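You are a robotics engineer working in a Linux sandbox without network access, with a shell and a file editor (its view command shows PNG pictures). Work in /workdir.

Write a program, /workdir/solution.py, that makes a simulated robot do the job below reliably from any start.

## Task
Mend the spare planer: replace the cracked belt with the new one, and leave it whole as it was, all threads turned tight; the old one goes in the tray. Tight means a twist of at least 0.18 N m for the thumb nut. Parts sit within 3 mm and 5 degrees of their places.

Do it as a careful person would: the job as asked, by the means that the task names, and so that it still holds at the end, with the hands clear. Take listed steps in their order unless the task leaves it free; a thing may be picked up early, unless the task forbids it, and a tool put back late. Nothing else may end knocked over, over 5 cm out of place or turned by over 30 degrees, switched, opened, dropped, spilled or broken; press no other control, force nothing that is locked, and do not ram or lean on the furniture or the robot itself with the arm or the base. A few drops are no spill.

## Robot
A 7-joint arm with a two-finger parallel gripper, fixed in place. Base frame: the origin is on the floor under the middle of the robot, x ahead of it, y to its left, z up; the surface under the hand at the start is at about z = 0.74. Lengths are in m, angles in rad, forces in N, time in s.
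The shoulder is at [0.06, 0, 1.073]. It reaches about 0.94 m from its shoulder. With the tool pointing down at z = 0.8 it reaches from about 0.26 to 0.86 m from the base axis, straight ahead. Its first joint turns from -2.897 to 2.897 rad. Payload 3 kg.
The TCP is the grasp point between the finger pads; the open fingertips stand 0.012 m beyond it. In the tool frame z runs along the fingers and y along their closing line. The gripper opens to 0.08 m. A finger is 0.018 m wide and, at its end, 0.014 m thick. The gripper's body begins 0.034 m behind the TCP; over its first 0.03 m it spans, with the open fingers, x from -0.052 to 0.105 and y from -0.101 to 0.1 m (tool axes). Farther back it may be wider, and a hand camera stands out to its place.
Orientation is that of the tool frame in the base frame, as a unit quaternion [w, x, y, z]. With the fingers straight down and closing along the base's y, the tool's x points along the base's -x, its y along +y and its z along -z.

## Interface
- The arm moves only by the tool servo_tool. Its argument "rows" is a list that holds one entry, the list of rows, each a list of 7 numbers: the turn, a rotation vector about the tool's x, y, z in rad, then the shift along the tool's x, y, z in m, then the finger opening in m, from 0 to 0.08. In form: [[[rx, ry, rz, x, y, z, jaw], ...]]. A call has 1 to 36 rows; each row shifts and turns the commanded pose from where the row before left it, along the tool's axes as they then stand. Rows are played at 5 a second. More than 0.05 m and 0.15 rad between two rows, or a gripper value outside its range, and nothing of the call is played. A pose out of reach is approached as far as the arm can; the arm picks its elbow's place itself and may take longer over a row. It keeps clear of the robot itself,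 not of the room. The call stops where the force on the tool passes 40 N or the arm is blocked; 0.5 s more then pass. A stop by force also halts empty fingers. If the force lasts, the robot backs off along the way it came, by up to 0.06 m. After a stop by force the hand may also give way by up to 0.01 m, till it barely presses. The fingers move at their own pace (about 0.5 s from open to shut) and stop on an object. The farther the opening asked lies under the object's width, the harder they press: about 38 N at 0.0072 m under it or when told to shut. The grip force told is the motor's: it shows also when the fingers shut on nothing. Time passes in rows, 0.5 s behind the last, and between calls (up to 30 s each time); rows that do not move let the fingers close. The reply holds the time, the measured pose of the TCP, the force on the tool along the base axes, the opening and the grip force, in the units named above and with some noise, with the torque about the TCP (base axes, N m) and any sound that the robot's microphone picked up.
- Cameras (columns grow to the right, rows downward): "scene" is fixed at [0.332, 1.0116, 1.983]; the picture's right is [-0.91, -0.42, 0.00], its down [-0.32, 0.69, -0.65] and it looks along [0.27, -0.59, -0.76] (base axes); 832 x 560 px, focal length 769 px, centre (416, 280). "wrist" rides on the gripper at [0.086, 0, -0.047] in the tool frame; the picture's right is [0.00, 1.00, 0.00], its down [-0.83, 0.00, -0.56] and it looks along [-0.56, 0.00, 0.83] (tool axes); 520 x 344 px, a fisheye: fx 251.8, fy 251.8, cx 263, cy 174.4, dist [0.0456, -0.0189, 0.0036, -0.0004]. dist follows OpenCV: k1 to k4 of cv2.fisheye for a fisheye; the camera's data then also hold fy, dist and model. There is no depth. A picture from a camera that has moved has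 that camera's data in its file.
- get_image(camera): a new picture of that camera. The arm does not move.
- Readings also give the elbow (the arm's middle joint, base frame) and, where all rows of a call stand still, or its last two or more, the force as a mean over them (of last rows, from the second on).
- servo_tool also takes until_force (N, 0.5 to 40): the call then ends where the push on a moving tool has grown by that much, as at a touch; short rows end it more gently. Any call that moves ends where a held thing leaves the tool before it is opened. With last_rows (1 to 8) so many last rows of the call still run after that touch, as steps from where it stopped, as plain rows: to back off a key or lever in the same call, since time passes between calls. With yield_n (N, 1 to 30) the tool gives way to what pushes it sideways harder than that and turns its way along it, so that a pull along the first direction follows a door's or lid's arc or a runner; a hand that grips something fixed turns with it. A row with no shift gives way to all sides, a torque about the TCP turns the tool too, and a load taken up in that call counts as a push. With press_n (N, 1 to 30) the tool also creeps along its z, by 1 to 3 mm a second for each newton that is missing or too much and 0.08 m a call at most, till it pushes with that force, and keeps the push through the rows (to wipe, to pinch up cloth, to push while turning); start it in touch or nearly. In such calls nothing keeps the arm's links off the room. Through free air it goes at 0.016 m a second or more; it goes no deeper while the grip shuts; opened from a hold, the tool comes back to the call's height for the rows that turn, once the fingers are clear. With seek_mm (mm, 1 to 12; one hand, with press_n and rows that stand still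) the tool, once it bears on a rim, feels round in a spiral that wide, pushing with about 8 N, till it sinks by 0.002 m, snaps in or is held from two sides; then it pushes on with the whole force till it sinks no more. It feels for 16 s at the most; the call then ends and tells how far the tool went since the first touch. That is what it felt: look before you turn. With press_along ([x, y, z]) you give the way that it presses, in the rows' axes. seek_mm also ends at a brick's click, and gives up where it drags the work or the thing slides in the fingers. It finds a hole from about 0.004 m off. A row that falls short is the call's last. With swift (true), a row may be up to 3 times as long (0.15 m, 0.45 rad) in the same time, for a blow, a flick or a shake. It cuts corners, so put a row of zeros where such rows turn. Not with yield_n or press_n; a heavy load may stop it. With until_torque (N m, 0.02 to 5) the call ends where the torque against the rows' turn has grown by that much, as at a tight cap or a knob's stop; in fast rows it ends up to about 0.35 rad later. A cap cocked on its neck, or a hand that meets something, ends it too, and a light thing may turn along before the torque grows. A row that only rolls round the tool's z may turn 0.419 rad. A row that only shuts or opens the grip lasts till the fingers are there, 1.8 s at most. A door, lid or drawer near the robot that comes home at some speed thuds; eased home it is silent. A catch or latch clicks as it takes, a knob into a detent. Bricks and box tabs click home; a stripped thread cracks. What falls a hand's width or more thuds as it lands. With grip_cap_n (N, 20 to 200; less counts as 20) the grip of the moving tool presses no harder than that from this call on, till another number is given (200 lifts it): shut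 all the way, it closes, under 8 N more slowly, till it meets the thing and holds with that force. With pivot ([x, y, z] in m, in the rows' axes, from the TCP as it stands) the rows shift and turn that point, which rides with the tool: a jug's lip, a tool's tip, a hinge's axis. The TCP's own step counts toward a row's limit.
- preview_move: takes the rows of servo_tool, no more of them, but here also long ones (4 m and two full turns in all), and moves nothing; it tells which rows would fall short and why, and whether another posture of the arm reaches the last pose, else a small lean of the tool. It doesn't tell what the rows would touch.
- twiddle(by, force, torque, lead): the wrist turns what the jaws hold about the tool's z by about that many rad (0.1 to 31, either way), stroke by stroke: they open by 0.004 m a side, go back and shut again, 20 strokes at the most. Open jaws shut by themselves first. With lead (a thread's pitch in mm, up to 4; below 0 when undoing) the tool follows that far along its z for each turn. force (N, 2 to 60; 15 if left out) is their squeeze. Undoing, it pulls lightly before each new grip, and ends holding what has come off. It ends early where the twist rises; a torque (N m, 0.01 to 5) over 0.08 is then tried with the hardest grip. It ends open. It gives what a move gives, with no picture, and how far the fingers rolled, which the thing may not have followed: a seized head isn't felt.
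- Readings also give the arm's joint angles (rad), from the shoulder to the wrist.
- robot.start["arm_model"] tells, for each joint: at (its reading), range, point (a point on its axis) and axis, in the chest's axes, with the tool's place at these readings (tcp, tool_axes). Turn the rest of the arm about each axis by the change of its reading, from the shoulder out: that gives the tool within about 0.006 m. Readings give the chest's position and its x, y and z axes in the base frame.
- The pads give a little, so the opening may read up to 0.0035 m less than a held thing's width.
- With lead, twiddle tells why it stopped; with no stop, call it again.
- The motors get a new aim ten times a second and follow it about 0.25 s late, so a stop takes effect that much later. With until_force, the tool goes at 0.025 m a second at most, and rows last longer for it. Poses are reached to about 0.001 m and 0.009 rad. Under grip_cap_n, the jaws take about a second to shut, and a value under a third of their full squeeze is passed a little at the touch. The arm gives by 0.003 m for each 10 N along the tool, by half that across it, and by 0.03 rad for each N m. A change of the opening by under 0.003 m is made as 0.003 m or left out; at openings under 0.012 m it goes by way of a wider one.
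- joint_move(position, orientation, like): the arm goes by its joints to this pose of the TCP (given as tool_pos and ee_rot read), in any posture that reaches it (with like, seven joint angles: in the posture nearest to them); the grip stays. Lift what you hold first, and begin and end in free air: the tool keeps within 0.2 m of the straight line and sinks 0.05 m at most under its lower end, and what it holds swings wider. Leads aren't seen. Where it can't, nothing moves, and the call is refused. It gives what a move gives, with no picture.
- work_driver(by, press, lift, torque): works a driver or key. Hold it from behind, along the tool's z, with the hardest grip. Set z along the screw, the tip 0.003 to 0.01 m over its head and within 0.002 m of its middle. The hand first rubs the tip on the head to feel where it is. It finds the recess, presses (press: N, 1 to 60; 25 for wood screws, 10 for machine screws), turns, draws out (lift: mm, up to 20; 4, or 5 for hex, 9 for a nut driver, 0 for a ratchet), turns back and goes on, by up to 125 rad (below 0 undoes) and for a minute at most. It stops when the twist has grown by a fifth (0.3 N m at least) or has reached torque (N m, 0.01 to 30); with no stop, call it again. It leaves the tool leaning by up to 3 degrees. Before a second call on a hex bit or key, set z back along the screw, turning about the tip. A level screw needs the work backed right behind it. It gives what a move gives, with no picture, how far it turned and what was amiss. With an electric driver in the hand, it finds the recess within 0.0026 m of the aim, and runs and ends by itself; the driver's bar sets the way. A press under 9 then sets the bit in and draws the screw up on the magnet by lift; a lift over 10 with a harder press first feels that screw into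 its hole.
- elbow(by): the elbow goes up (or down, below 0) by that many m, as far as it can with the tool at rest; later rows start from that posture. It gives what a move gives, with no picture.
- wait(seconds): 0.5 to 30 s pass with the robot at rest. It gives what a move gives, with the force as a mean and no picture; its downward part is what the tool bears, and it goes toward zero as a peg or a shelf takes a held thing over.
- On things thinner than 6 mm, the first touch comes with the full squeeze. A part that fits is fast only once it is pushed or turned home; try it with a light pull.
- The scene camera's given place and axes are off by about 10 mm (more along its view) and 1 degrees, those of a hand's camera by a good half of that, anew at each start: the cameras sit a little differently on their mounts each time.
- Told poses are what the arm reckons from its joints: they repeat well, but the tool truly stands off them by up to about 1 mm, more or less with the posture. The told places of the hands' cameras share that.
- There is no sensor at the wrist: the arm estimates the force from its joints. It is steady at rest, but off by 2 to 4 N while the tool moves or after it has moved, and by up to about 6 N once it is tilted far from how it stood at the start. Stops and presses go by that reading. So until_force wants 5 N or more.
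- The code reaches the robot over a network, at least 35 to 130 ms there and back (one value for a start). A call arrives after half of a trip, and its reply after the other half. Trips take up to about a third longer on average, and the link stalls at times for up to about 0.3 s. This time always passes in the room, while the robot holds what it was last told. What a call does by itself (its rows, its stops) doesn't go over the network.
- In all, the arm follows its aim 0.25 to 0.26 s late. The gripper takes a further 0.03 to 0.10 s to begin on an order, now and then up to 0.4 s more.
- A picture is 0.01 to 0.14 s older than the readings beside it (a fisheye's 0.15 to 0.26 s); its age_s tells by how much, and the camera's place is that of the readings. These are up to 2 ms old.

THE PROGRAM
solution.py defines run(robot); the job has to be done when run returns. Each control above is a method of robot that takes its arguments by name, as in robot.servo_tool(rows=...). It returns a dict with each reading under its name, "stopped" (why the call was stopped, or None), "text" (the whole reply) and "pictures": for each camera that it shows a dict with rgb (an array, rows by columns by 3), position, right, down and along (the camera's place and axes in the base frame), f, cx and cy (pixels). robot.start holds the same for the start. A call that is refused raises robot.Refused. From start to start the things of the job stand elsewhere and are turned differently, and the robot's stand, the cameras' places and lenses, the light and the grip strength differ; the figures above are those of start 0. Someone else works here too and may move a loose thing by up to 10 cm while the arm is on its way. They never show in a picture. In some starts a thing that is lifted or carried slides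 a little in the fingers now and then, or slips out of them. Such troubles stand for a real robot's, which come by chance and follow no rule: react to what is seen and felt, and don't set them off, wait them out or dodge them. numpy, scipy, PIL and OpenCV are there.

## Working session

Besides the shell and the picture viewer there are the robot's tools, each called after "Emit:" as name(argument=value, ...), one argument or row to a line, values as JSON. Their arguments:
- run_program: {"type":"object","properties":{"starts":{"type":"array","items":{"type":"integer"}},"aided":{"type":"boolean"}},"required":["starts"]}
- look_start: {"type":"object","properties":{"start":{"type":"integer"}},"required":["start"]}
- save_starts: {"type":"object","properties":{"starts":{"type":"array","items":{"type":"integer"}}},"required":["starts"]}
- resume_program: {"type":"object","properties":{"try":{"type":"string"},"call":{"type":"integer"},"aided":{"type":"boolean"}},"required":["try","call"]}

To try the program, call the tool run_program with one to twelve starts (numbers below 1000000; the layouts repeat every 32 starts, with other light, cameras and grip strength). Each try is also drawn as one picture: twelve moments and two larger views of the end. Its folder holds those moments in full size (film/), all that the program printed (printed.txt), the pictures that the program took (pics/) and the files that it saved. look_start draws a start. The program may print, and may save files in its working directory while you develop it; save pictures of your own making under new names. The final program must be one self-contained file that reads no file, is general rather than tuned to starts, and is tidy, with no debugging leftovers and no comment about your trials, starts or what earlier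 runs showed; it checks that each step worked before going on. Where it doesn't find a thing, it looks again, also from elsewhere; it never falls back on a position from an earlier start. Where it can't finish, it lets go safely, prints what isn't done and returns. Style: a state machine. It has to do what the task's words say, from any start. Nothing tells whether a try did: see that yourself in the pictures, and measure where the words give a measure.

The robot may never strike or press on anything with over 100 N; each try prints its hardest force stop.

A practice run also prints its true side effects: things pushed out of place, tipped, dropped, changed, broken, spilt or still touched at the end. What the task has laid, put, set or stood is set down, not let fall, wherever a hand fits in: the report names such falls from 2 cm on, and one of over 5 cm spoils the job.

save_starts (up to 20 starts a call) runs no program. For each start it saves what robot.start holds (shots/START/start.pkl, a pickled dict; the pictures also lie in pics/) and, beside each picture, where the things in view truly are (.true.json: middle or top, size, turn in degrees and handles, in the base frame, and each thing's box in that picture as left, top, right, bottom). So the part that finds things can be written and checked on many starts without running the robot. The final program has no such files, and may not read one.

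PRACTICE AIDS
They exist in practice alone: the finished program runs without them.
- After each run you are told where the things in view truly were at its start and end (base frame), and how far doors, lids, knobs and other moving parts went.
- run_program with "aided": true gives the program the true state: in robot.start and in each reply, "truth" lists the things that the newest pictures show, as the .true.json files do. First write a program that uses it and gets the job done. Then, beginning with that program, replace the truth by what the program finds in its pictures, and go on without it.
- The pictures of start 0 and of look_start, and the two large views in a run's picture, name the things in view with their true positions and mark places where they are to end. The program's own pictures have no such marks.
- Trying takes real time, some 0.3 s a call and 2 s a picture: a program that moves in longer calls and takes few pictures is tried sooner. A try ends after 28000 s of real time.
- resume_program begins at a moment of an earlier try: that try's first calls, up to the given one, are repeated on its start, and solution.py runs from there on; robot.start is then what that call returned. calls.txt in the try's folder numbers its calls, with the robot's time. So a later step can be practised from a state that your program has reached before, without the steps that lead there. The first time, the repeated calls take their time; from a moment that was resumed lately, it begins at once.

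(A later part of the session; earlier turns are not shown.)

```bash
cd /workdir && sed -n '/=== take_cover/,$p' runs/020_start3/log.txt | sed -e "s/('belt', [^)]*), //; s/, ('cracked belt', [^)]*)//" -e 's/; the commanded pose.*//' | cut -c1-215 | head -150
```

```text
=== take_cover (call 151, cpu 5)
> choose ('[582.7 -192.9 763.5 yaw 0.5 lean [ 0. -0.]]', 0.48, 0.0)
  #153 servo 20  t=421.8 p=[0.5827, -0.1928, 0.8228] F=[0.5, 0.7, -0.7] w=0.0675
  #155 pic [('belt cover', [0.582, -0.194, 0.752], 1.0, 0), ('thumb nut', [0.579, -0.077, 0.747], -176.0, 0)]
> review ('belt cover', '[579.6 -193.1 740.0 yaw -179.6 tilt 0.0]', 0.74)
  #156 servo 4  t=424.5 p=[0.5825, -0.193, 0.7912] F=[0.0, 1.2, -0.1] w=0.0675
  #157 servo 7 {'until_force': 8} t=426.5 p=[0.5827, -0.1928, 0.7634] F=[-0.7, 1.9, -0.8] w=0.0675
  #158 servo 1 {'grip_cap_n': 22} t=428.2 p=[0.5828, -0.1928, 0.7635] F=[-0.7, 1.9, -0.8] w=0.048
  #159 servo 6  t=430.0 p=[0.5825, -0.193, 0.7831] F=[1.1, 0.6, -3.1] w=0.0477
  #160 servo 3  t=431.2 p=[0.5824, -0.1928, 0.8078] F=[1.3, -0.8, -3.0] w=0.0477
=== fit_cover (call 160, cpu 5)
  #161 servo 18  t=435.4 p=[0.7449, -0.0683, 0.9677] F=[1.1, 0.2, -2.6] w=0.0477
  #163 pic [('belt cover', [0.745, -0.069, 0.948], -75.0, 0), ('thumb nut', [0.579, -0.077, 0.747], -176.0, 0)]
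> inspect ('belt cover', 'tool on part', '[-3.1 0.0 32.2 yaw 179.5 lean [-0.   0.2]]', 'part', '[744.0 -65.2 935.2 yaw 104.8 tilt 0.2]', 0.71)
! put_on: the belt cover has moved in the fingers
  #164 servo 5  t=438.2 p=[0.7447, -0.0679, 1.008] F=[2.2, 1.0, -2.4] w=0.0477
> choose ('[581.8 -195.2 772.2 yaw -0.6 lean [ 0.  -0.2]]', 0.478, '')
  #166 servo 17  t=442.4 p=[0.5819, -0.1942, 0.8211] F=[-0.6, 0.7, -2.2] w=0.0477
  #168 pic [('belt cover', [0.582, -0.194, 0.803], 0.0, 1), ('thumb nut', [0.579, -0.077, 0.747], -176.0, 0)]
> inspect ('belt cover', 'tool on part', '[-0.8 0.0 33.5 yaw 180.7 lean [-0.   3.9]]', 'part', '[578.8 -194.1 788.0 yaw 178.1 tilt 3.8]', 0.61)
> choose ('[579.6 -195.2 773.5 yaw 0.6 lean [ 0.  -3.9]]', 0.465, '')
  #170 servo 1  t=444.6 p=[0.5791, -0.1945, 0.8236] F=[0.4, 0.8, -1.9] w=0.0477
  #171 servo 3  t=445.7 p=[0.5798, -0.1949, 0.8035] F=[1.8, 0.8, -1.1] w=0.0477
  #172 servo 8 {'until_force': 6} t=447.9 p=[0.5794, -0.1952, 0.773] F=[-0.1, 1.0, -0.6] w=0.0477
  #173 servo 1  t=448.9 p=[0.5793, -0.1953, 0.7728] F=[-0.3, 0.7, -2.1] w=0.0656
  #175 pic [('belt cover', [0.58, -0.196, 0.752], 2.0, 0), ('thumb nut', [0.579, -0.077, 0.747], -176.0, 0)]
> clings ('belt cover', False)
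  #176 servo 5  t=451.7 p=[0.5791, -0.1952, 0.7921] F=[0.6, 0.8, -2.4] w=0.0656
  #177 servo 5  t=453.4 p=[0.579, -0.1951, 0.8331] F=[0.2, 1.3, -1.6] w=0.0656
  #179 pic [('belt cover', [0.58, -0.196, 0.752], 2.0, 0), ('thumb nut', [0.579, -0.077, 0.747], -176.0, 0)]
> review ('belt cover', '[577.2 -194.5 740.0 yaw -179.1 tilt 0.0]', 0.76)
=== take_cover (call 179, cpu 5)
> choose ('[580.2 -194.5 763.5 yaw 0.9 lean [ 0. -0.]]', 0.478, 0.0)
  #181 servo 2  t=455.7 p=[0.5804, -0.1949, 0.8233] F=[0.9, 1.6, -1.1] w=0.0688
  #183 pic [('belt cover', [0.58, -0.196, 0.752], 2.0, 0), ('thumb nut', [0.579, -0.077, 0.747], -176.0, 0)]
> review ('belt cover', '[576.9 -194.7 740.0 yaw -179.1 tilt 0.0]', 0.74)
  #184 servo 4  t=458.3 p=[0.58, -0.1949, 0.7914] F=[1.0, 0.5, -1.5] w=0.0688
  #185 servo 7 {'until_force': 8} t=460.3 p=[0.5803, -0.1949, 0.7635] F=[0.0, 0.2, -0.6] w=0.0688
  #186 servo 1 {'grip_cap_n': 22} t=461.9 p=[0.5802, -0.1948, 0.7635] F=[0.3, 0.1, -0.8] w=0.048
  #187 servo 6  t=463.6 p=[0.5801, -0.195, 0.7832] F=[0.4, -0.1, -4.0] w=0.048
  #188 servo 3  t=464.8 p=[0.5798, -0.1949, 0.8081] F=[0.8, 1.8, -4.3] w=0.048
=== fit_cover (call 188, cpu 5)
  #189 servo 18  t=469.0 p=[0.7449, -0.0674, 0.9672] F=[-0.3, -0.9, -1.7] w=0.048
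  #191 pic [('belt cover', [0.744, -0.067, 0.956], -75.0, 0), ('thumb nut', [0.579, -0.077, 0.747], -176.0, 0)]
> inspect ('belt cover', 'tool on part', '[-4.2 0.0 24.0 yaw 179.2 lean [-0.   0.4]]', 'part', '[743.6 -63.3 943.2 yaw 104.7 tilt 0.6]', 0.73)
  #192 servo 4  t=471.8 p=[0.7445, -0.0694, 0.9472] F=[1.0, 0.8, 0.8] w=0.048
  #193 servo 15 {'until_force': 6} t=475.4 p=[0.7451, -0.0702, 0.9196] F=[1.7, 0.4, -0.7] w=0.048
> put_on ('belt cover', 0.1)
  #194 servo 1  t=476.4 p=[0.7451, -0.0702, 0.9196] F=[1.6, 0.1, -1.1] w=0.0662
  #196 pic [('belt cover', [0.745, -0.07, 0.908], -76.0, 0), ('thumb nut', [0.579, -0.077, 0.747], -176.0, 0)]
> clings ('belt cover', False)
  #197 servo 5  t=479.2 p=[0.7448, -0.0698, 0.9392] F=[-0.2, 1.0, -4.2] w=0.0662
  #198 servo 5  t=480.8 p=[0.7449, -0.0699, 0.9797] F=[0.8, -0.1, -3.8] w=0.0662
  #199 servo 2  t=481.8 p=[0.7489, -0.0842, 0.9802] F=[1.5, 1.7, -2.3] w=0.0662
  #201 pic [('belt cover', [0.745, -0.07, 0.908], -76.0, 0), ('thumb nut', [0.579, -0.077, 0.747], -176.0, 0)]
  #202 servo 17  t=487.0 p=[0.7439, -0.0662, 0.9808] F=[-1.3, 0.6, -1.9] w=0.0662
  #204 pic [('belt cover', [0.745, -0.07, 0.908], -76.0, 0), ('thumb nut', [0.579, -0.077, 0.747], -176.0, 0)]
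  #205 servo 16  t=491.9 p=[0.7389, -0.0458, 0.9809] F=[1.7, -0.3, -1.8] w=0.0662
  #207 pic [('belt cover', [0.745, -0.07, 0.908], -76.0, 0), ('thumb nut', [0.579, -0.077, 0.747], -176.0, 0)]
> review_drive ('[744.2 -66.0 896.0 yaw 103.6 tilt 0.0]', 0.75)
> is_seated ('belt cover', True, '[744.3 -66.0 896.1 yaw 103.6 tilt 0.1]', '[744.2 -66.0 896.0 yaw 103.6 tilt 0.0]')
=== take_nut (call 207, cpu 6)
> choose ('[579.3 -75.7 755.0 yaw 30.0 lean [ 0. -0.]]', 0.451, 0.0)
  #209 servo 15  t=496.9 p=[0.5791, -0.0751, 0.8149] F=[-0.3, 0.5, -2.5] w=0.0461
  #211 pic [('belt cover', [0.745, -0.07, 0.908], -76.0, 0), ('thumb nut', [0.579, -0.077, 0.747], -176.0, 0)]
> review ('thumb nut', '[579.3 -75.8 740.0 yaw 90.0 tilt 0.0]', 0.98)
  #212 servo 4  t=499.5 p=[0.5804, -0.0759, 0.7829] F=[0.7, 1.2, -2.2] w=0.0461
  #213 servo 7 {'until_force': 8} t=501.4 p=[0.5798, -0.0755, 0.7552] F=[1.6, 0.7, -0.5] w=0.0461
  #214 servo 1 {'grip_cap_n': 200} t=502.9 p=[0.5793, -0.0756, 0.7554] F=[2.9, 0.1, -0.6] w=0.0234
  #215 servo 6  t=504.7 p=[0.5786, -0.0759, 0.7747] F=[1.4, 1.1, -2.6] w=0.0234
  #216 servo 3  t=505.9 p=[0.5792, -0.0759, 0.7992] F=[-0.9, -0.1, -3.3] w=0.0234
=== start_nut (call 216, cpu 6)
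  #217 servo 15  t=509.5 p=[0.7441, -0.0667, 0.9744] F=[0.7, 1.6, -1.8] w=0.0234
  #219 pic [('belt cover', [0.745, -0.07, 0.908], -76.0, 0), ('thumb nut', [0.743, -0.067, 0.966], 155.0, 0)]
> inspect ('thumb nut', 'tool on part', '[0.0 -0.0 16.0 yaw -60.0 lean [-0.1 -0.1]]', 'part', '[743.9 -66.7 958.1 yaw 59.3 tilt 0.2]', 0.68)
  #220 servo 4  t=512.1 p=[0.7441, -0.0668, 0.9549] F=[0.9, 0.2, -0.7] w=0.0234
  #221 servo 10 {'until_force': 6} t=514.4 p=[0.7447, -0.0667, 0.9425] F=[-0.9, 0.1, -1.6] w=0.0234 stopped in row 9: the force on the tool changed by as much as was asked
  #222 servo 5 {'press_n': 6, 'seek_mm': 3} t=531.6 p=[0.7454, -0.0666, 0.9425] F=[4.4, 6.6, -1.9] w=0.0234 the tool went since the first touch: [0.0009, 0.0002, 0.0]
> put_on ('thumb nut', 5.5)
=== tighten_nut (call 222, cpu 6)
  #223 twidd  {'by': 31, 'force': 30, 'torque': 0.35, 'lead': 1} t=592.3 p=[0.7419, -0.0662, 0.9399] F=[1.0, 0.0, -3.4] w=0.0378 fingers rolled: 17.628 strokes: 7
  #224 twidd  {'by': 31, 'force': 30, 'torque': 0.35, 'lead': 1} t=651.8 p=[0.7427, -0.067, 0.9374] F=[2.2, 0.9, -3.2] w=0.0378 fingers rolled: 15.708 strokes: 6
  #225 twidd  {'by': 31, 'force': 30, 'torque': 0.35, 'lead': 1} t=685.8 p=[0.7422, -0.0673, 0.9368] F=[0.2, 1.9, -2.1] w=0.0368 fingers rolled: 4.52 strokes: 4 stopped: the twist at the wrist rose to the torque ask
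  #226 twidd  {'by': 3, 'force': 30, 'torque': 0.35, 'lead': 1} t=720.7 p=[0.7421, -0.0671, 0.9366] F=[-1.0, 1.5, -1.6] w=0.0374 fingers rolled: 3.002 strokes: 5
  #227 twidd  {'by': 31, 'force': 30, 'torque': 0.35, 'lead': 1} t=767.5 p=[0.7426, -0.0674, 0.9367] F=[0.5, 0.8, -0.4] w=0.0397 fingers rolled: 5.899 strokes: 6 stopped: the twist at the wrist rose to the torque as
  #228 twidd  {'by': 3, 'force': 30, 'torque': 0.35, 'lead': 1} t=814.4 p=[0.742, -0.0673, 0.9376] F=[1.7, -0.4, -3.2] w=0.0374 fingers rolled: 3.002 strokes: 7
  #229 twidd  {'by': 31, 'force': 30, 'torque': 0.35, 'lead': 1} t=862.1 p=[0.7419, -0.0677, 0.9379] F=[0.2, 0.0, -1.9] w=0.0397 fingers rolled: 6.074 strokes: 5 stopped: the twist at the wrist rose to the torque as
  #230 twidd  {'by': 3, 'force': 30, 'torque': 0.35, 'lead': 1} t=885.8 p=[0.7426, -0.0672, 0.9387] F=[0.8, 1.4, -2.8] w=0.0371 fingers rolled: 2.985 strokes: 3
  #231 servo 1  t=886.8 p=[0.7426, -0.0672, 0.9387] F=[0.8, 1.3, -2.8] w=0.0451
  #232 servo 6  t=888.6 p=[0.7422, -0.0676, 0.999] F=[0.0, -0.5, -3.9] w=0.0451
  #233 servo 19  t=893.0 p=[0.7489, -0.0855, 0.9807] F=[0.2, 0.9, -0.9] w=0.0451
  #235 pic [('belt cover', [0.743, -0.071, 0.908], -76.0, 0), ('thumb nut', [0.742, -0.068, 0.928], 130.0, 0)]
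  #236 servo 16  t=898.0 p=[0.7438, -0.0666, 0.9816] F=[1.1, 1.0, 0.8] w=0.0451
  #238 pic [('belt cover', [0.743, -0.071, 0.908], -76.0, 0), ('thumb nut', [0.742, -0.068, 0.928], 130.0, 0)]
  #239 servo 16  t=902.9 p=[0.7395, -0.0476, 0.9803] F=[3.1, 0.1, -0.3] w=0.0451
  #241 pic [('belt cover', [0.743, -0.071, 0.908], -76.0, 0), ('thumb nut', [0.742, -0.068, 0.928], 130.0, 0)]
> review_drive ('[742.7 -66.7 896.0 yaw 103.9 tilt 0.0]', 0.83)
> is_seated ('thumb nut', True, '[742.6 -66.5 921.2 yaw 103.6 tilt 0.0]', '[742.7 -66.7 921.0 yaw 103.9 tilt 0.0]')
  #242 servo 4  t=905.6 p=[0.7394, -0.0472, 1.0204] F=[1.3, 0.2, -0.8] w=0.0451
=== take_nut (call 242, cpu 7)
> choose ('[742.7 -66.7 936.0 yaw 103.9 lean [ 0. -0.]]', 0.602, 0.0)
  #244 servo 3  t=906.9 p=[0.7422, -0.0665, 0.996] F=[0.6, 0.3, -2.0] w=0.0451
  #246 pic [('belt cover', [0.743, -0.071, 0.908], -76.0, 0), ('thumb nut', [0.742, -0.068, 0.928], 130.0, 0)]
> review_drive ('[742.9 -66.6 896.0 yaw 104.0 tilt 0.0]', 0.83)
> review ('thumb nut', '[742.9 -66.6 921.0 yaw 104.0 tilt 0.0]', 0.83)
  #247 servo 4  t=909.5 p=[0.7432, -0.0663, 0.9639] F=[-0.2, 1.9, -0.2] w=0.0451
  #248 servo 7 {'until_force': 8} t=911.5 p=[0.7434, -0.066, 0.9361] F=[0.7, 2.1, -1.9] w=0.0451
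  #249 servo 1 {'grip_cap_n': 200} t=912.5 p=[0.743, -0.0659, 0.9358] F=[-0.9, 1.5, -2.3] w=0.0237
  #250 servo 6  t=914.7 p=[0.7442, -0.0661, 0.9588] F=[1.6, 0.9, -0.8] w=0.0 stopped in row 6: the held thing left the tool
  #251 servo 5  t=916.2 p=[0.7441, -0.0664, 0.9988] F=[0.3, -0.1, -3.4] w=0.0
=== take_nut (call 251, cpu 7)
  #252 servo 21  t=921.1 p=[0.7004, -0.0628, 0.9688] F=[0.0, 0.9, -0.7] w=0.0
  #254 pic [('belt cover', [0.743, -0.071, 0.908], -76.0, 0), ('thumb nut', [0.743, -0.067, 0.928], 129.0, 0)]
  #255 servo 3  t=923.5 p=[0.739, -0.0629, 0.9677] F=[-0.9, 0.5, 0.1] w=0.0
  #257 pic [('belt cover', [0.743, -0.071, 0.908], -76.0, 0), ('thumb nut', [0.743, -0.067, 0.928], 129.0, 0)]
  #258 servo 13  t=927.9 p=[0.5291, -0.0612, 0.9603] F=[0.1, -0.2, -2.2] w=0.0
  #260 pic [('belt cover', [0.743, -0.071, 0.908], -76.0, 0), ('thumb nut', [0.743, -0.067, 0.928], 129.0, 0)]
  #261 servo 17  t=933.1 p=[0.7988, 0.1458, 0.9609] F=[1.1, 0.6, -0.2] w=0.0
  #263 pic [('belt cover', [0.743, -0.071, 0.908], -76.0, 0), ('thumb nut', [0.743, -0.067, 0.928], 129.0, 0)]
  #264 servo 27  t=940.4 p=[0.7048, -0.3461, 0.9588] F=[0.3, 1.3, 0.1] w=0.0
  #266 pic [('belt cover', [0.743, -0.071, 0.908], -76.0, 0), ('thumb nut', [0.743, -0.067, 0.928], 129.0, 0)]
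  #267 servo 30  t=948.2 p=[0.6714, 0.2184, 0.96] F=[0.2, 1.2, -0.9] w=0.0
  #269 pic [('belt cover', [0.743, -0.071, 0.908], -76.0, 0), ('thumb nut', [0.743, -0.067, 0.928], 129.0, 0)]
  #270 servo 9  t=952.0 p=[0.5032, 0.2139, 0.9601] F=[1.0, 1.0, -1.0] w=0.0
  #272 pic [('belt cover', [0.743, -0.071, 0.908], -76.0, 0), ('thumb nut', [0.743, -0.067, 0.928], 129.0, 0)]
  #273 servo 28  t=959.4 p=[0.5095, -0.3406, 0.9594] F=[0.9, 1.1, -0.3] w=0.0
  #275 pic [('belt cover', [0.743, -0.071, 0.908], -76.0, 0), ('thumb nut', [0.743, -0.067, 0.928], 129.0, 0)]
  #276 servo 36  t=968.4 p=[0.6908, 0.3517, 0.9611] F=[-0.2, -0.3, -1.4] w=0.0
  #277 servo 3  t=969.6 p=[0.7051, 0.4104, 0.9612] F=[-0.1, -0.8, -1.5] w=0.0
  #279 pic [('belt cover', [0.743, -0.071, 0.908], -76.0, 0), ('thumb nut', [0.743, -0.067, 0.928], 129.0, 0)]
! locate: the thumb nut is not to be seen
  #280 servo 4  t=972.2 p=[0.7054, 0.41, 1.0003] F=[-0.5, 0.1, -1.1] w=0.0
=== take_nut (call 280, cpu 7)
  #281 servo 25  t=977.8 p=[0.7022, -0.0628, 0.9661] F=[0.4, 1.2, -2.1] w=0.0
  #283 pic [('belt cover', [0.743, -0.071, 0.908], -76.0, 0), ('thumb nut', [0.743, -0.067, 0.928], 129.0, 0)]
  #284 servo 3  t=980.2 p=[0.7395, -0.0616, 0.9687] F=[0.2, 0.2, -2.5] w=0.0
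  #286 pic [('belt cover', [0.743, -0.071, 0.908], -76.0, 0), ('thumb nut', [0.743, -0.067, 0.928], 129.0, 0)]
  #287 servo 12  t=984.5 p=[0.5292, -0.0606, 0.959] F=[2.1, -0.6, 0.1] w=0.0
  #289 pic [('belt cover', [0.743, -0.071, 0.908], -76.0, 0), ('thumb nut', [0.743, -0.067, 0.928], 129.0, 0)]
  #290 servo 18  t=990.0 p=[0.7999, 0.1445, 0.9594] F=[-1.5, -0.2, -1.4] w=0.0
  #292 pic [('belt cover', [0.743, -0.071, 0.908], -76.0, 0), ('thumb nut', [0.743, -0.067, 0.928], 129.0, 0)]
  #293 servo 26  t=997.1 p=[0.7058, -0.346, 0.9602] F=[-1.3, 2.1, -0.9] w=0.0
  #295 pic [('belt cover', [0.743, -0.071, 0.908], -76.0, 0), ('thumb nut', [0.743, -0.067, 0.928], 129.0, 0)]
  #296 servo 29  t=1004.7 p=[0.6709, 0.2181, 0.9584] F=[1.9, -1.1, -1.0] w=0.0
  #298 pic [('belt cover', [0.743, -0.071, 0.908], -76.0, 0), ('thumb nut', [0.743, -0.067, 0.928], 129.0, 0)]
  #299 servo 10  t=1008.6 p=[0.5027, 0.2136, 0.9594] F=[0.2, 1.8, -1.2] w=0.0
  #301 pic [('belt cover', [0.743, -0.071, 0.908], -76.0, 0), ('thumb nut', [0.743, -0.067, 0.928], 129.0, 0)]
  #302 servo 28  t=1016.0 p=[0.51, -0.3401, 0.9595] F=[-0.4, 1.9, -1.1] w=0.0
  #304 pic [('belt cover', [0.743, -0.071, 0.908], -76.0, 0), ('thumb nut', [0.743, -0.067, 0.928], 129.0, 0)]
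  #305 servo 36  t=1025.0 p=[0.6906, 0.3523, 0.9587] F=[-0.1, -0.6, -1.4] w=0.0
```

```bash
cd /workdir && for s in 1 2 4 5 6; do echo "--- $s"; sed -n '/=== start_nut/,$p' runs/020_start$s/log.txt | grep -E 'twidd|put_on|seek|until_force.: 6|is_seated|inspect' | sed -e 's/; the commanded pose.*//' | cut -c1-260; done; grep -h "twidd" runs/020_start*/log.txt | grep "'by': -31" | cut -c1-250 | head -20
```

```text
--- 1
> inspect ('thumb nut', 'tool on part', '[-0.0 -0.0 15.1 yaw -120.0 lean [ 0.8 -0.5]]', 'part', '[743.7 33.3 958.6 yaw 121.0 tilt 0.6]', 0.82)
  #202 servo 10 {'until_force': 6} t=525.5 p=[0.7433, 0.0329, 0.9452] F=[1.4, -0.8, 0.6] w=0.0236 stopped in row 7: the force on the tool changed by as much as was asked
  #203 servo 5 {'press_n': 6, 'seek_mm': 3} t=529.9 p=[0.744, 0.0326, 0.9417] F=[2.1, 1.0, 3.2] w=0.0236 the tool went since the first touch: [0.0006, 0.0001, 0.0] stopped in row 5: it sank and bears again, or is held from two sides
> put_on ('thumb nut', 5.6)
  #204 twidd  {'by': 31, 'force': 30, 'torque': 0.35, 'lead': 1} t=591.7 p=[0.743, 0.0328, 0.9397] F=[0.6, 0.1, 0.8] w=0.0376 fingers rolled: 17.802 strokes: 7
  #205 twidd  {'by': 31, 'force': 30, 'torque': 0.35, 'lead': 1} t=654.1 p=[0.7429, 0.0325, 0.9373] F=[-0.3, -0.1, 1.7] w=0.0376 fingers rolled: 15.708 strokes: 6
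  #206 twidd  {'by': 31, 'force': 30, 'torque': 0.35, 'lead': 1} t=688.0 p=[0.743, 0.0326, 0.9372] F=[1.6, 1.4, -0.4] w=0.0369 fingers rolled: 4.346 strokes: 4 stopped: the twist at the wrist rose to the torque asked for
  #207 twidd  {'by': 3, 'force': 30, 'torque': 0.35, 'lead': 1} t=714.9 p=[0.7437, 0.0325, 0.9375] F=[-0.9, -0.4, 2.2] w=0.0374 fingers rolled: 3.002 strokes: 4
  #208 twidd  {'by': 31, 'force': 30, 'torque': 0.35, 'lead': 1} t=729.1 p=[0.7429, 0.0329, 0.9375] F=[1.0, 0.0, 2.5] w=0.0385 fingers rolled: 0.838 strokes: 2 stopped: the twist at the wrist rose to the torque asked for
  #209 twidd  {'by': 3, 'force': 30, 'torque': 0.35, 'lead': 1} t=740.3 p=[0.7431, 0.0328, 0.9376] F=[-0.4, -1.0, 1.4] w=0.0376 fingers rolled: 0.017 strokes: 2 stopped: the twist at the wrist rose to the torque asked for
> is_seated ('thumb nut', True, '[743.3 33.6 921.1 yaw 104.8 tilt 0.0]', '[743.2 33.5 921.0 yaw 104.4 tilt 0.0]')
--- 2
> inspect ('thumb nut', 'tool on part', '[0.0 -0.0 14.5 yaw -60.0 lean [-0.3 -0.2]]', 'part', '[503.2 548.2 959.5 yaw 105.3 tilt 0.1]', 0.83)
  #220 servo 10 {'until_force': 6} t=503.3 p=[0.5039, 0.5488, 0.9479] F=[-0.3, 1.4, 2.0] w=0.0247 stopped in row 6: the force on the tool changed by as much as was asked
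  #221 servo 5 {'press_n': 6, 'seek_mm': 3} t=506.0 p=[0.5031, 0.5483, 0.9422] F=[-0.2, 0.9, 0.9] w=0.0247 the tool went since the first touch: [-0.0005, -0.0003, -0.0058] stopped in row 5: it sank and bears again, or is held from two sides
> put_on ('thumb nut', 6.7)
  #222 twidd  {'by': 31, 'force': 30, 'torque': 0.35, 'lead': 1} t=568.0 p=[0.5031, 0.5478, 0.9384] F=[-0.1, -0.1, 1.0] w=0.0387 fingers rolled: 17.453 strokes: 7
  #223 twidd  {'by': 31, 'force': 30, 'torque': 0.35, 'lead': 1} t=628.1 p=[0.5027, 0.5481, 0.9367] F=[0.8, 0.7, 0.5] w=0.0377 fingers rolled: 15.708 strokes: 6
  #224 twidd  {'by': 31, 'force': 30, 'torque': 0.35, 'lead': 1} t=663.2 p=[0.5028, 0.5479, 0.9364] F=[-0.1, 1.6, 1.1] w=0.0367 fingers rolled: 5.236 strokes: 4 stopped: the twist at the wrist rose to the torque asked for
  #225 twidd  {'by': 3, 'force': 30, 'torque': 0.35, 'lead': 1} t=674.8 p=[0.5029, 0.5481, 0.9366] F=[0.9, 1.0, 0.0] w=0.0369 fingers rolled: 0.017 strokes: 2 stopped: the twist at the wrist rose to the torque asked for
> is_seated ('thumb nut', True, '[503.2 548.6 921.3 yaw 149.1 tilt 0.0]', '[503.3 548.8 921.0 yaw 149.1 tilt 0.0]')
--- 4
> inspect ('thumb nut', 'tool on part', '[-0.0 0.0 14.5 yaw 300.0 lean [-0.1 -0. ]]', 'part', '[641.9 476.0 959.9 yaw 105.4 tilt 0.1]', 0.86)
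  #205 servo 10 {'until_force': 6} t=486.7 p=[0.642, 0.4768, 0.9415] F=[-1.3, -0.3, 0.0] w=0.0248 stopped in row 8: the force on the tool changed by as much as was asked
  #206 servo 5 {'press_n': 6, 'seek_mm': 3} t=490.5 p=[0.6419, 0.4767, 0.9415] F=[-1.0, 0.6, 0.0] w=0.0248 the tool went since the first touch: [-0.0001, -0.0001, 0.0] stopped in row 5: it sank and bears again, or is held from two sides
> put_on ('thumb nut', 6.0)
  #207 twidd  {'by': 31, 'force': 30, 'torque': 0.35, 'lead': 1} t=551.6 p=[0.6427, 0.4774, 0.9394] F=[-0.8, -0.4, 0.3] w=0.0384 fingers rolled: 17.802 strokes: 7
  #208 twidd  {'by': 31, 'force': 30, 'torque': 0.35, 'lead': 1} t=612.5 p=[0.6429, 0.478, 0.9361] F=[-0.1, -0.6, -0.5] w=0.0367 fingers rolled: 15.533 strokes: 6
  #209 twidd  {'by': 31, 'force': 30, 'torque': 0.35, 'lead': 1} t=647.0 p=[0.6428, 0.4776, 0.9359] F=[-0.5, 0.2, -0.8] w=0.0377 fingers rolled: 4.8 strokes: 4 stopped: the twist at the wrist rose to the torque asked for
  #210 twidd  {'by': 3, 'force': 30, 'torque': 0.35, 'lead': 1} t=658.2 p=[0.643, 0.4777, 0.9361] F=[1.1, -0.2, -0.8] w=0.0377 fingers rolled: 0.017 strokes: 2 stopped: the twist at the wrist rose to the torque asked for
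> is_seated ('thumb nut', True, '[642.2 476.7 921.2 yaw 149.4 tilt 0.0]', '[642.3 476.5 921.0 yaw 149.3 tilt 0.0]')
--- 5
> inspect ('thumb nut', 'tool on part', '[3.0 5.2 28.5 yaw 60.0 lean [-50.6  29.2]]', 'part', '[588.7 492.4 953.1 yaw -27.5 tilt 58.4]', 0.4)
! put_on: the thumb nut has moved in the fingers
> inspect ('thumb nut', 'tool on part', '[-0.5 -1.0 18.3 yaw -300.0 lean [-2.2  1.3]]', 'part', '[471.8 354.2 808.2 yaw 128.8 tilt 45.3]', 0.56)
  #215 servo 8 {'until_force': 6} t=516.1 p=[0.4491, 0.3346, 0.7581] F=[-2.5, -0.2, 1.5] w=0.0236
> inspect ('thumb nut', 'tool on part', '[-0.0 -0.0 14.2 yaw -300.0 lean [ 0.8 -0.5]]', 'part', '[574.2 476.8 959.8 yaw -14.5 tilt 0.6]', 0.39)
  #236 servo 10 {'until_force': 6} t=543.8 p=[0.5739, 0.4774, 0.9484] F=[-3.3, 1.6, 0.5] w=0.0236 stopped in row 6: the force on the tool changed by as much as was asked
  #237 servo 5 {'press_n': 6, 'seek_mm': 3} t=561.0 p=[0.5759, 0.4748, 0.9484] F=[-0.2, 2.3, 3.4] w=0.0236 the tool went since the first touch: [0.0019, -0.0027, 0.0]
  #238 servo 5 {'press_n': 6, 'seek_mm': 5} t=577.8 p=[0.5778, 0.4697, 0.9457] F=[1.2, -3.9, 3.1] w=0.0236 the tool went since the first touch: [0.002, -0.0052, -0.0026]
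> put_on ('thumb nut', 10.5)
> inspect ('thumb nut', 'tool on part', '[0.7 1.2 11.6 yaw 60.0 lean [-29.5  17. ]]', 'part', '[468.9 357.3 793.7 yaw -19.3 tilt 34.8]', 0.43)
  #247 servo 8 {'until_force': 6} t=592.7 p=[0.4498, 0.3338, 0.7581] F=[-1.5, -2.3, -0.7] w=0.0232 stopped in row 8: the force on the tool changed by as much as was asked
> inspect ('thumb nut', 'tool on part', '[-0.0 -0.0 15.0 yaw 30.0 lean [ 0.3 -0.4]]', 'part', '[575.5 476.2 959.0 yaw 15.4 tilt 0.4]', 0.4)
  #271 servo 10 {'until_force': 6} t=625.7 p=[0.5733, 0.4781, 0.9423] F=[-2.9, 0.8, 0.6] w=0.0236 stopped in row 10: the force on the tool changed by as much as was asked
  #272 servo 5 {'press_n': 6, 'seek_mm': 3} t=630.0 p=[0.5737, 0.4786, 0.9422] F=[-3.9, -0.3, -0.4] w=0.0236 the tool went since the first touch: [0.0005, 0.0006, 0.0] stopped in row 5: it sank and bears again, or is held from two sides
> put_on ('thumb nut', 6.2)
  #273 twidd  {'by': 31, 'force': 30, 'torque': 0.35, 'lead': 1} t=691.4 p=[0.5733, 0.4788, 0.9394] F=[-1.5, 0.4, -0.4] w=0.0376 fingers rolled: 17.453 strokes: 7
  #274 twidd  {'by': 31, 'force': 30, 'torque': 0.35, 'lead': 1} t=751.8 p=[0.5738, 0.478, 0.9372] F=[-2.1, 1.0, -0.3] w=0.0376 fingers rolled: 15.882 strokes: 6
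  #275 twidd  {'by': 31, 'force': 30, 'torque': 0.35, 'lead': 1} t=785.7 p=[0.5735, 0.4785, 0.9368] F=[-2.3, 0.2, -0.3] w=0.0365 fingers rolled: 4.782 strokes: 4 stopped: the twist at the wrist rose to the torque asked for
  #276 twidd  {'by': 3, 'force': 30, 'torque': 0.35, 'lead': 1} t=796.9 p=[0.5735, 0.4784, 0.9367] F=[-1.5, 0.1, 0.3] w=0.0376 fingers rolled: 0.017 strokes: 2 stopped: the twist at the wrist rose to the torque asked for
> is_seated ('thumb nut', True, '[574.8 477.8 920.8 yaw 149.6 tilt 0.0]', '[574.7 477.9 921.0 yaw 149.5 tilt 0.0]')
--- 6
> inspect ('thumb nut', 'tool on part', '[0.0 -0.0 14.5 yaw -60.0 lean [-0.7 -0.4]]', 'part', '[792.2 -18.0 959.4 yaw 60.6 tilt 0.8]', 0.71)
  #232 servo 10 {'until_force': 6} t=520.3 p=[0.793, -0.0173, 0.9477] F=[-0.8, 0.9, 2.5] w=0.0252 stopped in row 6: the force on the tool changed by as much as was asked
  #233 servo 5 {'press_n': 6, 'seek_mm': 3} t=526.0 p=[0.794, -0.0167, 0.9419] F=[1.4, 0.9, -0.1] w=0.0249 the tool went since the first touch: [0.001, 0.0004, -0.0001] stopped in row 5: it sank and bears again, or is held from two sides
> put_on ('thumb nut', 6.4)
  #234 twidd  {'by': 31, 'force': 30, 'torque': 0.35, 'lead': 1} t=587.4 p=[0.7937, -0.0162, 0.9394] F=[1.0, -0.3, -0.3] w=0.0386 fingers rolled: 17.628 strokes: 7
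  #235 twidd  {'by': 31, 'force': 30, 'torque': 0.35, 'lead': 1} t=646.8 p=[0.7938, -0.0162, 0.9365] F=[-2.5, -0.9, 3.0] w=0.0378 fingers rolled: 15.708 strokes: 6
  #236 twidd  {'by': 31, 'force': 30, 'torque': 0.35, 'lead': 1} t=681.1 p=[0.7938, -0.0167, 0.9349] F=[0.6, 0.7, 2.2] w=0.0378 fingers rolled: 4.782 strokes: 4 stopped: the twist at the wrist rose to the torque asked for
  #238 twidd  {'by': 3, 'force': 30, 'torque': 0.35, 'lead': 1} t=693.0 p=[0.7934, -0.0165, 0.9361] F=[-0.7, -0.5, 1.0] w=0.0378 fingers rolled: 0.017 strokes: 2 stopped: the twist at the wrist rose to the torque asked for
> is_seated ('thumb nut', True, '[792.9 -17.1 921.0 yaw 104.7 tilt 0.0]', '[792.9 -17.2 921.0 yaw 105.3 tilt 0.0]')
  #49 twidd  {'by': -31, 'force': 20, 'torque': 0.8, 'lead': -1} t=136.6 p=[0.7431, 0.0335, 0.9382] F=[0.1, 0.8, 1.1] w=0.0389 fingers rolled: -16.581 strokes: 6
  #50 twidd  {'by': -31, 'force': 20, 'torque': 0.8, 'lead': -1} t=210.9 p=[0.7434, 0.0333, 0.9415] F=[1.9, 1.2, 1.3] w=0.0376 fingers rolled: -15.708 strokes: 6
  #51 twidd  {'by': -31, 'force': 20, 'torque': 0.8, 'lead': -1} t=289.3 p=[0.7419, 0.0329, 0.9495] F=[-0.4, 0.1, 0.7] w=0.0234 fingers rolled: -11.1 strokes: 8 stopped: it has come off its thread and is still held
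  #52 twidd  {'by': -31, 'force': 20, 'torque': 0.8, 'lead': -1} t=142.0 p=[0.5022, 0.5482, 0.9392] F=[-0.1, 1.2, 0.8] w=0.0387 fingers rolled: -16.581 strokes: 6
  #53 twidd  {'by': -31, 'force': 20, 'torque': 0.8, 'lead': -1} t=214.2 p=[0.502, 0.5486, 0.942] F=[0.0, 0.5, 0.3] w=0.0377 fingers rolled: -15.708 strokes: 6
  #54 twidd  {'by': -31, 'force': 20, 'torque': 0.8, 'lead': -1} t=244.8 p=[0.5017, 0.5484, 0.9476] F=[0.3, 0.8, -1.0] w=0.0237 fingers rolled: -6.283 strokes: 3 stopped: it has come off its thread and is still held
  #52 twidd  {'by': -31, 'force': 20, 'torque': 0.8, 'lead': -1} t=144.6 p=[0.743, -0.067, 0.9395] F=[-1.1, 1.2, -2.2] w=0.0387 fingers rolled: -16.232 strokes: 6
  #53 twidd  {'by': -31, 'force': 20, 'torque': 0.8, 'lead': -1} t=218.4 p=[0.7428, -0.0666, 0.9422] F=[-0.8, 2.0, 0.5] w=0.0378 fingers rolled: -15.882 strokes: 6
  #54 twidd  {'by': -31, 'force': 20, 'torque': 0.8, 'lead': -1} t=273.6 p=[0.7423, -0.0666, 0.9484] F=[0.0, 0.9, -3.7] w=0.0246 fingers rolled: -9.425 strokes: 6 stopped: it has come off its thread and is still held
  #49 twidd  {'by': -31, 'force': 20, 'torque': 0.8, 'lead': -1} t=136.9 p=[0.6427, 0.4787, 0.9383] F=[-1.2, -0.2, 1.0] w=0.0388 fingers rolled: -16.232 strokes: 6
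  #50 twidd  {'by': -31, 'force': 20, 'torque': 0.8, 'lead': -1} t=210.4 p=[0.6431, 0.4786, 0.9412] F=[-1.4, -1.4, -1.6] w=0.0377 fingers rolled: -15.708 strokes: 6
  #51 twidd  {'by': -31, 'force': 20, 'torque': 0.8, 'lead': -1} t=240.7 p=[0.6424, 0.4772, 0.9478] F=[-1.6, -0.4, -0.2] w=0.0238 fingers rolled: -6.458 strokes: 3 stopped: it has come off its thread and is still held
  #49 twidd  {'by': -31, 'force': 20, 'torque': 0.8, 'lead': -1} t=137.7 p=[0.5724, 0.4776, 0.9387] F=[-1.0, 0.4, -0.3] w=0.0388 fingers rolled: -16.406 strokes: 6
  #50 twidd  {'by': -31, 'force': 20, 'torque': 0.8, 'lead': -1} t=210.1 p=[0.5724, 0.4779, 0.9423] F=[-1.9, 0.6, -1.1] w=0.0376 fingers rolled: -15.708 strokes: 6
  #51 twidd  {'by': -31, 'force': 20, 'torque': 0.8, 'lead': -1} t=254.2 p=[0.5721, 0.478, 0.9489] F=[-1.8, -0.1, -3.2] w=0.0236 fingers rolled: -9.599 strokes: 4 stopped: it has come off its thread and is still held
  #49 twidd  {'by': -31, 'force': 20, 'torque': 0.8, 'lead': -1} t=137.5 p=[0.7928, -0.017, 0.9401] F=[-0.4, 0.4, 1.6] w=0.0386 fingers rolled: -16.232 strokes: 6
  #50 twidd  {'by': -31, 'force': 20, 'torque': 0.8, 'lead': -1} t=209.8 p=[0.7926, -0.0177, 0.9428] F=[-1.7, 0.3, 1.1] w=0.0378 fingers rolled: -15.882 strokes: 6
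  #51 twidd  {'by': -31, 'force': 20, 'torque': 0.8, 'lead': -1} t=239.9 p=[0.7932, -0.0172, 0.9482] F=[-1.0, 0.2, 1.6] w=0.0238 fingers rolled: -6.283 strokes: 3 stopped: it has come off its thread and is still held
```

```bash
cd /workdir && F='s/; the commanded pose.*//'; sed -n '/=== take_new_belt/,/=== take_cover/p' runs/020_start2/log.txt | sed -e "s/('belt cover', [^)]*)//; s/, ('thumb nut', [^)]*)//; s/, ('cracked belt', [^)]*)//" -e "$F" | cut -c1-200 | head -50; echo; sed -n '/=== park_nut/,/=== lift_cover/p' runs/020_start5/log.txt | sed -e "s/('belt', [^)]*), //; s/('belt cover', [^)]*)//" -e "$F" | cut -c1-200 ; sed -n '/=== take_new_belt/,/=== take_cover/p' runs/020_start5/log.txt | sed -e "s/('belt cover', [^)]*)//; s/, ('thumb nut', [^)]*)//; s/, ('cracked belt', [^)]*)//" -e "$F" | cut -c1-200 | head -50
```

```text
=== take_new_belt (call 123, cpu 4)
> choose ('[347.4 775.3 758.1 yaw 75.0 lean [16.4 -4.4]]', 0.697, 1.3355892172460166)
  #125 servo 34  t=342.7 p=[0.3492, 0.7772, 0.8175] F=[0.8, 0.4, 0.0] w=0.0801
  #127 pic [('belt', [0.393, 0.8, 0.746], -90.0, 0), ]
> review ('new belt', '[393.0 803.1 740.0 yaw 90.1 tilt 0.0]', 0.96)
  #128 servo 4  t=345.2 p=[0.347, 0.7747, 0.7866] F=[1.0, 0.3, 0.4] w=0.0801
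  #129 servo 8 {'until_force': 8} t=347.4 p=[0.3473, 0.7748, 0.7577] F=[1.5, -0.2, 0.6] w=0.0801
  #130 servo 28 {'until_force': 12} t=359.4 p=[0.1125, 0.6222, 0.7581] F=[0.0, 0.2, -0.1] w=0.0801
  #131 servo 1  t=360.2 p=[0.1176, 0.6256, 0.7583] F=[-0.4, -0.4, 1.4] w=0.0801
  #132 servo 7  t=362.2 p=[0.1175, 0.6253, 0.8187] F=[-0.1, 0.2, -0.8] w=0.0801
  #133 servo 9  t=364.6 p=[0.1506, 0.6065, 0.9603] F=[-0.3, 0.3, 1.7] w=0.0801
  #135 pic [('belt', [0.191, 0.64, 0.746], -134.0, 0), ]
> locate ('new belt', '[193.5 644.0 740.0 yaw 46.6 tilt 0.0]')
> choose ('[216.6 647.0 754.5 yaw 50.8 lean [ 0. -0.]]', 0.588, 0.0)
  #137 servo 10  t=369.1 p=[0.2167, 0.6473, 0.8139] F=[-0.1, 1.3, 0.1] w=0.0138
  #139 pic [('belt', [0.191, 0.64, 0.746], -134.0, 0), ]
> review ('new belt', '[193.3 643.1 740.0 yaw 46.5 tilt 0.0]', 0.95)
  #140 servo 4  t=371.6 p=[0.2168, 0.6456, 0.7829] F=[-0.7, 0.5, 2.0] w=0.0138
  #141 servo 8 {'until_force': 8} t=373.8 p=[0.217, 0.6461, 0.7549] F=[0.3, 0.7, 1.6] w=0.0138
  #142 servo 1 {'grip_cap_n': 200} t=374.8 p=[0.217, 0.646, 0.755] F=[0.2, 0.6, 1.7] w=0.0018
  #143 servo 6  t=376.5 p=[0.2163, 0.6457, 0.7748] F=[0.7, 0.8, 0.0] w=0.0021
  #144 servo 3  t=377.1 p=[0.2173, 0.6458, 0.7771] F=[0.0, 0.9, 0.1] w=0.0 stopped in row 1: the held thing left the tool
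  #145 servo 5  t=378.7 p=[0.2178, 0.6456, 0.8167] F=[0.3, 1.1, -0.6] w=0.0
=== take_new_belt (call 145, cpu 5)
  #146 servo 9  t=381.1 p=[0.1861, 0.6002, 0.9607] F=[0.4, 0.6, -0.2] w=0.0
  #148 pic [('belt', [0.19, 0.64, 0.746], -134.0, 0), ]
> locate ('new belt', '[192.3 643.5 740.0 yaw 46.5 tilt 0.0]')
> choose ('[215.4 646.4 754.5 yaw 50.7 lean [ 0. -0.]]', 0.587, 0.0)
  #150 servo 9  t=385.2 p=[0.215, 0.6468, 0.8142] F=[-0.3, 0.3, 1.3] w=0.014
  #152 pic [('belt', [0.19, 0.64, 0.746], -134.0, 0), ]
> review ('new belt', '[192.7 642.8 740.0 yaw 46.3 tilt 0.0]', 0.95)
  #153 servo 4  t=387.7 p=[0.2159, 0.6456, 0.7818] F=[0.8, 1.1, 0.8] w=0.014
  #154 servo 7 {'until_force': 8} t=389.7 p=[0.2162, 0.6457, 0.7545] F=[1.3, 0.0, 1.1] w=0.014
  #155 servo 1 {'grip_cap_n': 200} t=390.7 p=[0.216, 0.6459, 0.7546] F=[1.2, 0.9, 1.1] w=0.0018
  #156 servo 6  t=392.4 p=[0.216, 0.6453, 0.7744] F=[1.3, 0.6, -0.3] w=0.0018
  #157 servo 3  t=393.6 p=[0.2155, 0.6453, 0.7994] F=[1.0, 1.3, -0.6] w=0.0018
=== fit_new_belt (call 157, cpu 6)
  #158 servo 21  t=398.5 p=[0.4955, 0.5702, 0.9547] F=[1.9, 0.3, 0.1] w=0.0018
  #160 pic [('belt', [0.508, 0.546, 0.946], -31.0, 0), ]
> inspect ('new belt', 'tool on part', '[19.5 -14.7 15.4 yaw 3.3 lean [ 0.1 -1.5]]', 'part', '[505.4 547.7 939.7 yaw 150.2 tilt 1.5]', 0.93)
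  #161 servo 4  t=401.1 p=[0.4933, 0.5723, 0.9361] F=[0.4, -0.2, 0.6] w=0.0018
  #162 servo 11 {'until_force': 6} t=403.3 p=[0.4933, 0.5718, 0.9272] F=[0.4, 0.2, 2.8] w=0.0018 stopped in row 8: the force on the tool changed by as much as was asked
  #163 servo 5 {'press_n': 6, 'seek_mm': 3} t=407.1 p=[0.4926, 0.5714, 0.9159] F=[0.5, 1.5, 2.9] w=0.0018 the tool went since the first touch: [-0.0009, -0.0005, -0.0109] stopped in row 5: it sank and
> put_on ('new belt', -0.5)
  #164 servo 1  t=408.0 p=[0.4926, 0.5714, 0.9158] F=[0.3, 1.7, 2.6] w=0.0138
  #166 pic [('belt', [0.505, 0.547, 0.907], -31.0, 0), ]
> clings ('new belt', False)
  #167 servo 5  t=410.9 p=[0.4929, 0.5712, 0.936] F=[0.1, 0.3, -1.2] w=0.0138
  #168 servo 5  t=412.4 p=[0.4928, 0.5717, 0.976] F=[0.4, 1.5, -0.8] w=0.0138
  #169 servo 34  t=419.8 p=[0.5203, 0.5386, 0.9819] F=[1.1, 2.4, 1.2] w=0.0138

=== park_nut (call 53, cpu 3)
> choose ('[465.5 353.1 755.0 yaw 15.4 lean [ 0. -0.]]', 0.463, '')
  #55 servo 36  t=264.8 p=[0.4853, 0.3757, 0.8808] F=[-0.8, 1.6, -0.6] w=0.0 heard: thud stopped in row 36: the held thing left the tool
  #56 servo 5  t=266.4 p=[0.4855, 0.3758, 0.9214] F=[-2.0, 0.4, -2.2] w=0.0
=== unscrew_nut (call 56, cpu 3)
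  #57 servo 5  t=268.0 p=[0.4525, 0.3468, 0.9603] F=[-0.2, 0.4, -1.1] w=0.0
  #59 pic [, ('thumb nut', [0.481, 0.359, 0.752], -26.0, 90)]
> locate ('thumb nut', '[481.5 357.0 740.0 yaw 0.0 tilt 0.0]')
=== lift_cover (call 59, cpu 3)
=== take_new_belt (call 110, cpu 4)
> choose ('[394.3 690.2 756.0 yaw 197.6 lean [ 0. -0.]]', 0.688, 0.7967435549525101)
  #112 servo 33  t=344.4 p=[0.396, 0.6923, 0.8185] F=[-1.8, 0.5, -0.4] w=0.0802
  #114 pic [('belt', [0.409, 0.642, 0.746], -72.0, 0), ]
> review ('new belt', '[408.7 644.9 740.0 yaw 107.6 tilt 0.0]', 0.98)
  #115 servo 4  t=347.1 p=[0.3946, 0.6892, 0.7835] F=[-2.4, 0.8, -0.9] w=0.0802
  #116 servo 7 {'until_force': 8} t=349.1 p=[0.3951, 0.6893, 0.7557] F=[-1.9, 0.3, 0.4] w=0.0802
  #117 servo 19 {'until_force': 12} t=357.0 p=[0.2296, 0.6097, 0.7548] F=[-0.5, 0.7, -2.0] w=0.0802
  #118 servo 1  t=357.8 p=[0.2355, 0.6122, 0.7551] F=[-2.9, 0.2, -1.8] w=0.0802
  #119 servo 6  t=359.6 p=[0.2353, 0.6122, 0.8149] F=[-3.2, 1.8, -2.7] w=0.0802
  #120 servo 23  t=364.8 p=[0.2298, 0.5235, 0.9605] F=[-1.0, 2.3, -1.8] w=0.0802
  #122 pic [('belt', [0.25, 0.586, 0.746], -92.0, 0), ]
> locate ('new belt', '[251.5 589.3 740.0 yaw 88.2 tilt 0.0]')
> choose ('[237.3 607.8 754.5 yaw 84.0 lean [ 0. -0.]]', 0.556, 0.0)
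  #124 servo 10  t=369.4 p=[0.237, 0.608, 0.8138] F=[-1.3, 0.9, -1.3] w=0.0141
  #126 pic [('belt', [0.25, 0.586, 0.746], -92.0, 0), ]
> review ('new belt', '[251.4 589.0 740.0 yaw 88.2 tilt 0.0]', 0.92)
  #127 servo 4  t=372.0 p=[0.2375, 0.6076, 0.7832] F=[-1.2, 2.0, -1.0] w=0.0141
  #128 servo 8 {'until_force': 8} t=374.2 p=[0.2366, 0.6074, 0.7547] F=[-0.9, 1.2, 0.6] w=0.0141
  #129 servo 1 {'grip_cap_n': 200} t=375.2 p=[0.2367, 0.6074, 0.7547] F=[-0.8, 1.1, 0.6] w=0.0019
  #130 servo 6  t=377.0 p=[0.2371, 0.6073, 0.7748] F=[-1.6, 0.3, -2.5] w=0.0019
  #131 servo 3  t=378.2 p=[0.2368, 0.6076, 0.7992] F=[-1.5, 1.1, -2.8] w=0.0019
=== fit_new_belt (call 131, cpu 5)
  #132 servo 21  t=379.6 p=[0.2787, 0.5894, 0.8278] F=[-2.6, 1.4, -1.3] w=0.0 stopped in row 4: the held thing left the tool
! put_on: the part has slipped out of the fingers
  #133 servo 5  t=381.1 p=[0.2785, 0.589, 0.8679] F=[-1.3, 0.8, -2.8] w=0.0
=== take_new_belt (call 133, cpu 5)
  #134 servo 7  t=383.1 p=[0.2791, 0.5322, 0.9601] F=[-1.3, 2.2, -1.5] w=0.0
  #136 pic [('belt', [0.268, 0.583, 0.746], -89.0, 0), ]
> locate ('new belt', '[269.2 586.0 740.0 yaw 91.3 tilt 0.0]')
> choose ('[254.1 603.7 754.5 yaw 87.0 lean [ 0. -0.]]', 0.557, 0.0)
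  #138 servo 10  t=387.6 p=[0.254, 0.6037, 0.8143] F=[-2.0, 0.9, 0.6] w=0.0141
  #140 pic [('belt', [0.268, 0.583, 0.746], -89.0, 0), ]
> review ('new belt', '[268.9 585.7 740.0 yaw 91.3 tilt 0.0]', 0.91)
  #141 servo 4  t=390.2 p=[0.2531, 0.6029, 0.7825] F=[-1.4, 1.0, -1.1] w=0.0141
  #142 servo 8 {'until_force': 8} t=392.4 p=[0.253, 0.6033, 0.7545] F=[-2.0, -0.1, -0.2] w=0.0141
  #143 servo 1 {'grip_cap_n': 200} t=393.4 p=[0.2533, 0.6032, 0.7545] F=[-2.0, -0.3, -0.8] w=0.0019
  #144 servo 6  t=395.2 p=[0.2534, 0.6028, 0.7744] F=[-2.2, 1.3, -2.6] w=0.0019
  #145 servo 3  t=396.4 p=[0.2533, 0.603, 0.7987] F=[-1.1, 1.7, -3.6] w=0.0019
=== fit_new_belt (call 145, cpu 5)
  #146 servo 20  t=401.0 p=[0.5508, 0.475, 0.9552] F=[-1.7, 0.9, -0.8] w=0.0019
  #148 pic [('belt', [0.576, 0.477, 0.947], -31.0, 0), ]
> inspect ('new belt', 'tool on part', '[18.7 14.7 14.1 yaw 355.0 lean [0.1 0.7]]', 'part', '[574.1 478.5 941.1 yaw 149.8 tilt 0.5]', 0.88)
  #149 servo 5  t=404.0 p=[0.5504, 0.4749, 0.9352] F=[-2.1, 1.8, 0.5] w=0.0019
  #150 servo 11 {'until_force': 6} t=406.1 p=[0.5498, 0.4751, 0.9279] F=[-2.3, 1.6, 1.3] w=0.0019 stopped in row 7: the force on the tool changed by as much as was asked
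  #151 servo 5 {'press_n': 6, 'seek_mm': 3} t=409.4 p=[0.5496, 0.4748, 0.9157] F=[-1.0, 1.6, 1.1] w=0.0019 the tool went since the first touch: [-0.0004, -0.0004, -0.012] stopped in row 5: it sank and
> put_on ('new belt', 0.6)
  #152 servo 1  t=410.5 p=[0.5496, 0.4748, 0.9157] F=[-1.7, 1.9, 0.9] w=0.0141
  #154 pic [('belt', [0.575, 0.477, 0.907], -31.0, 0), ]
> clings ('new belt', False)
```

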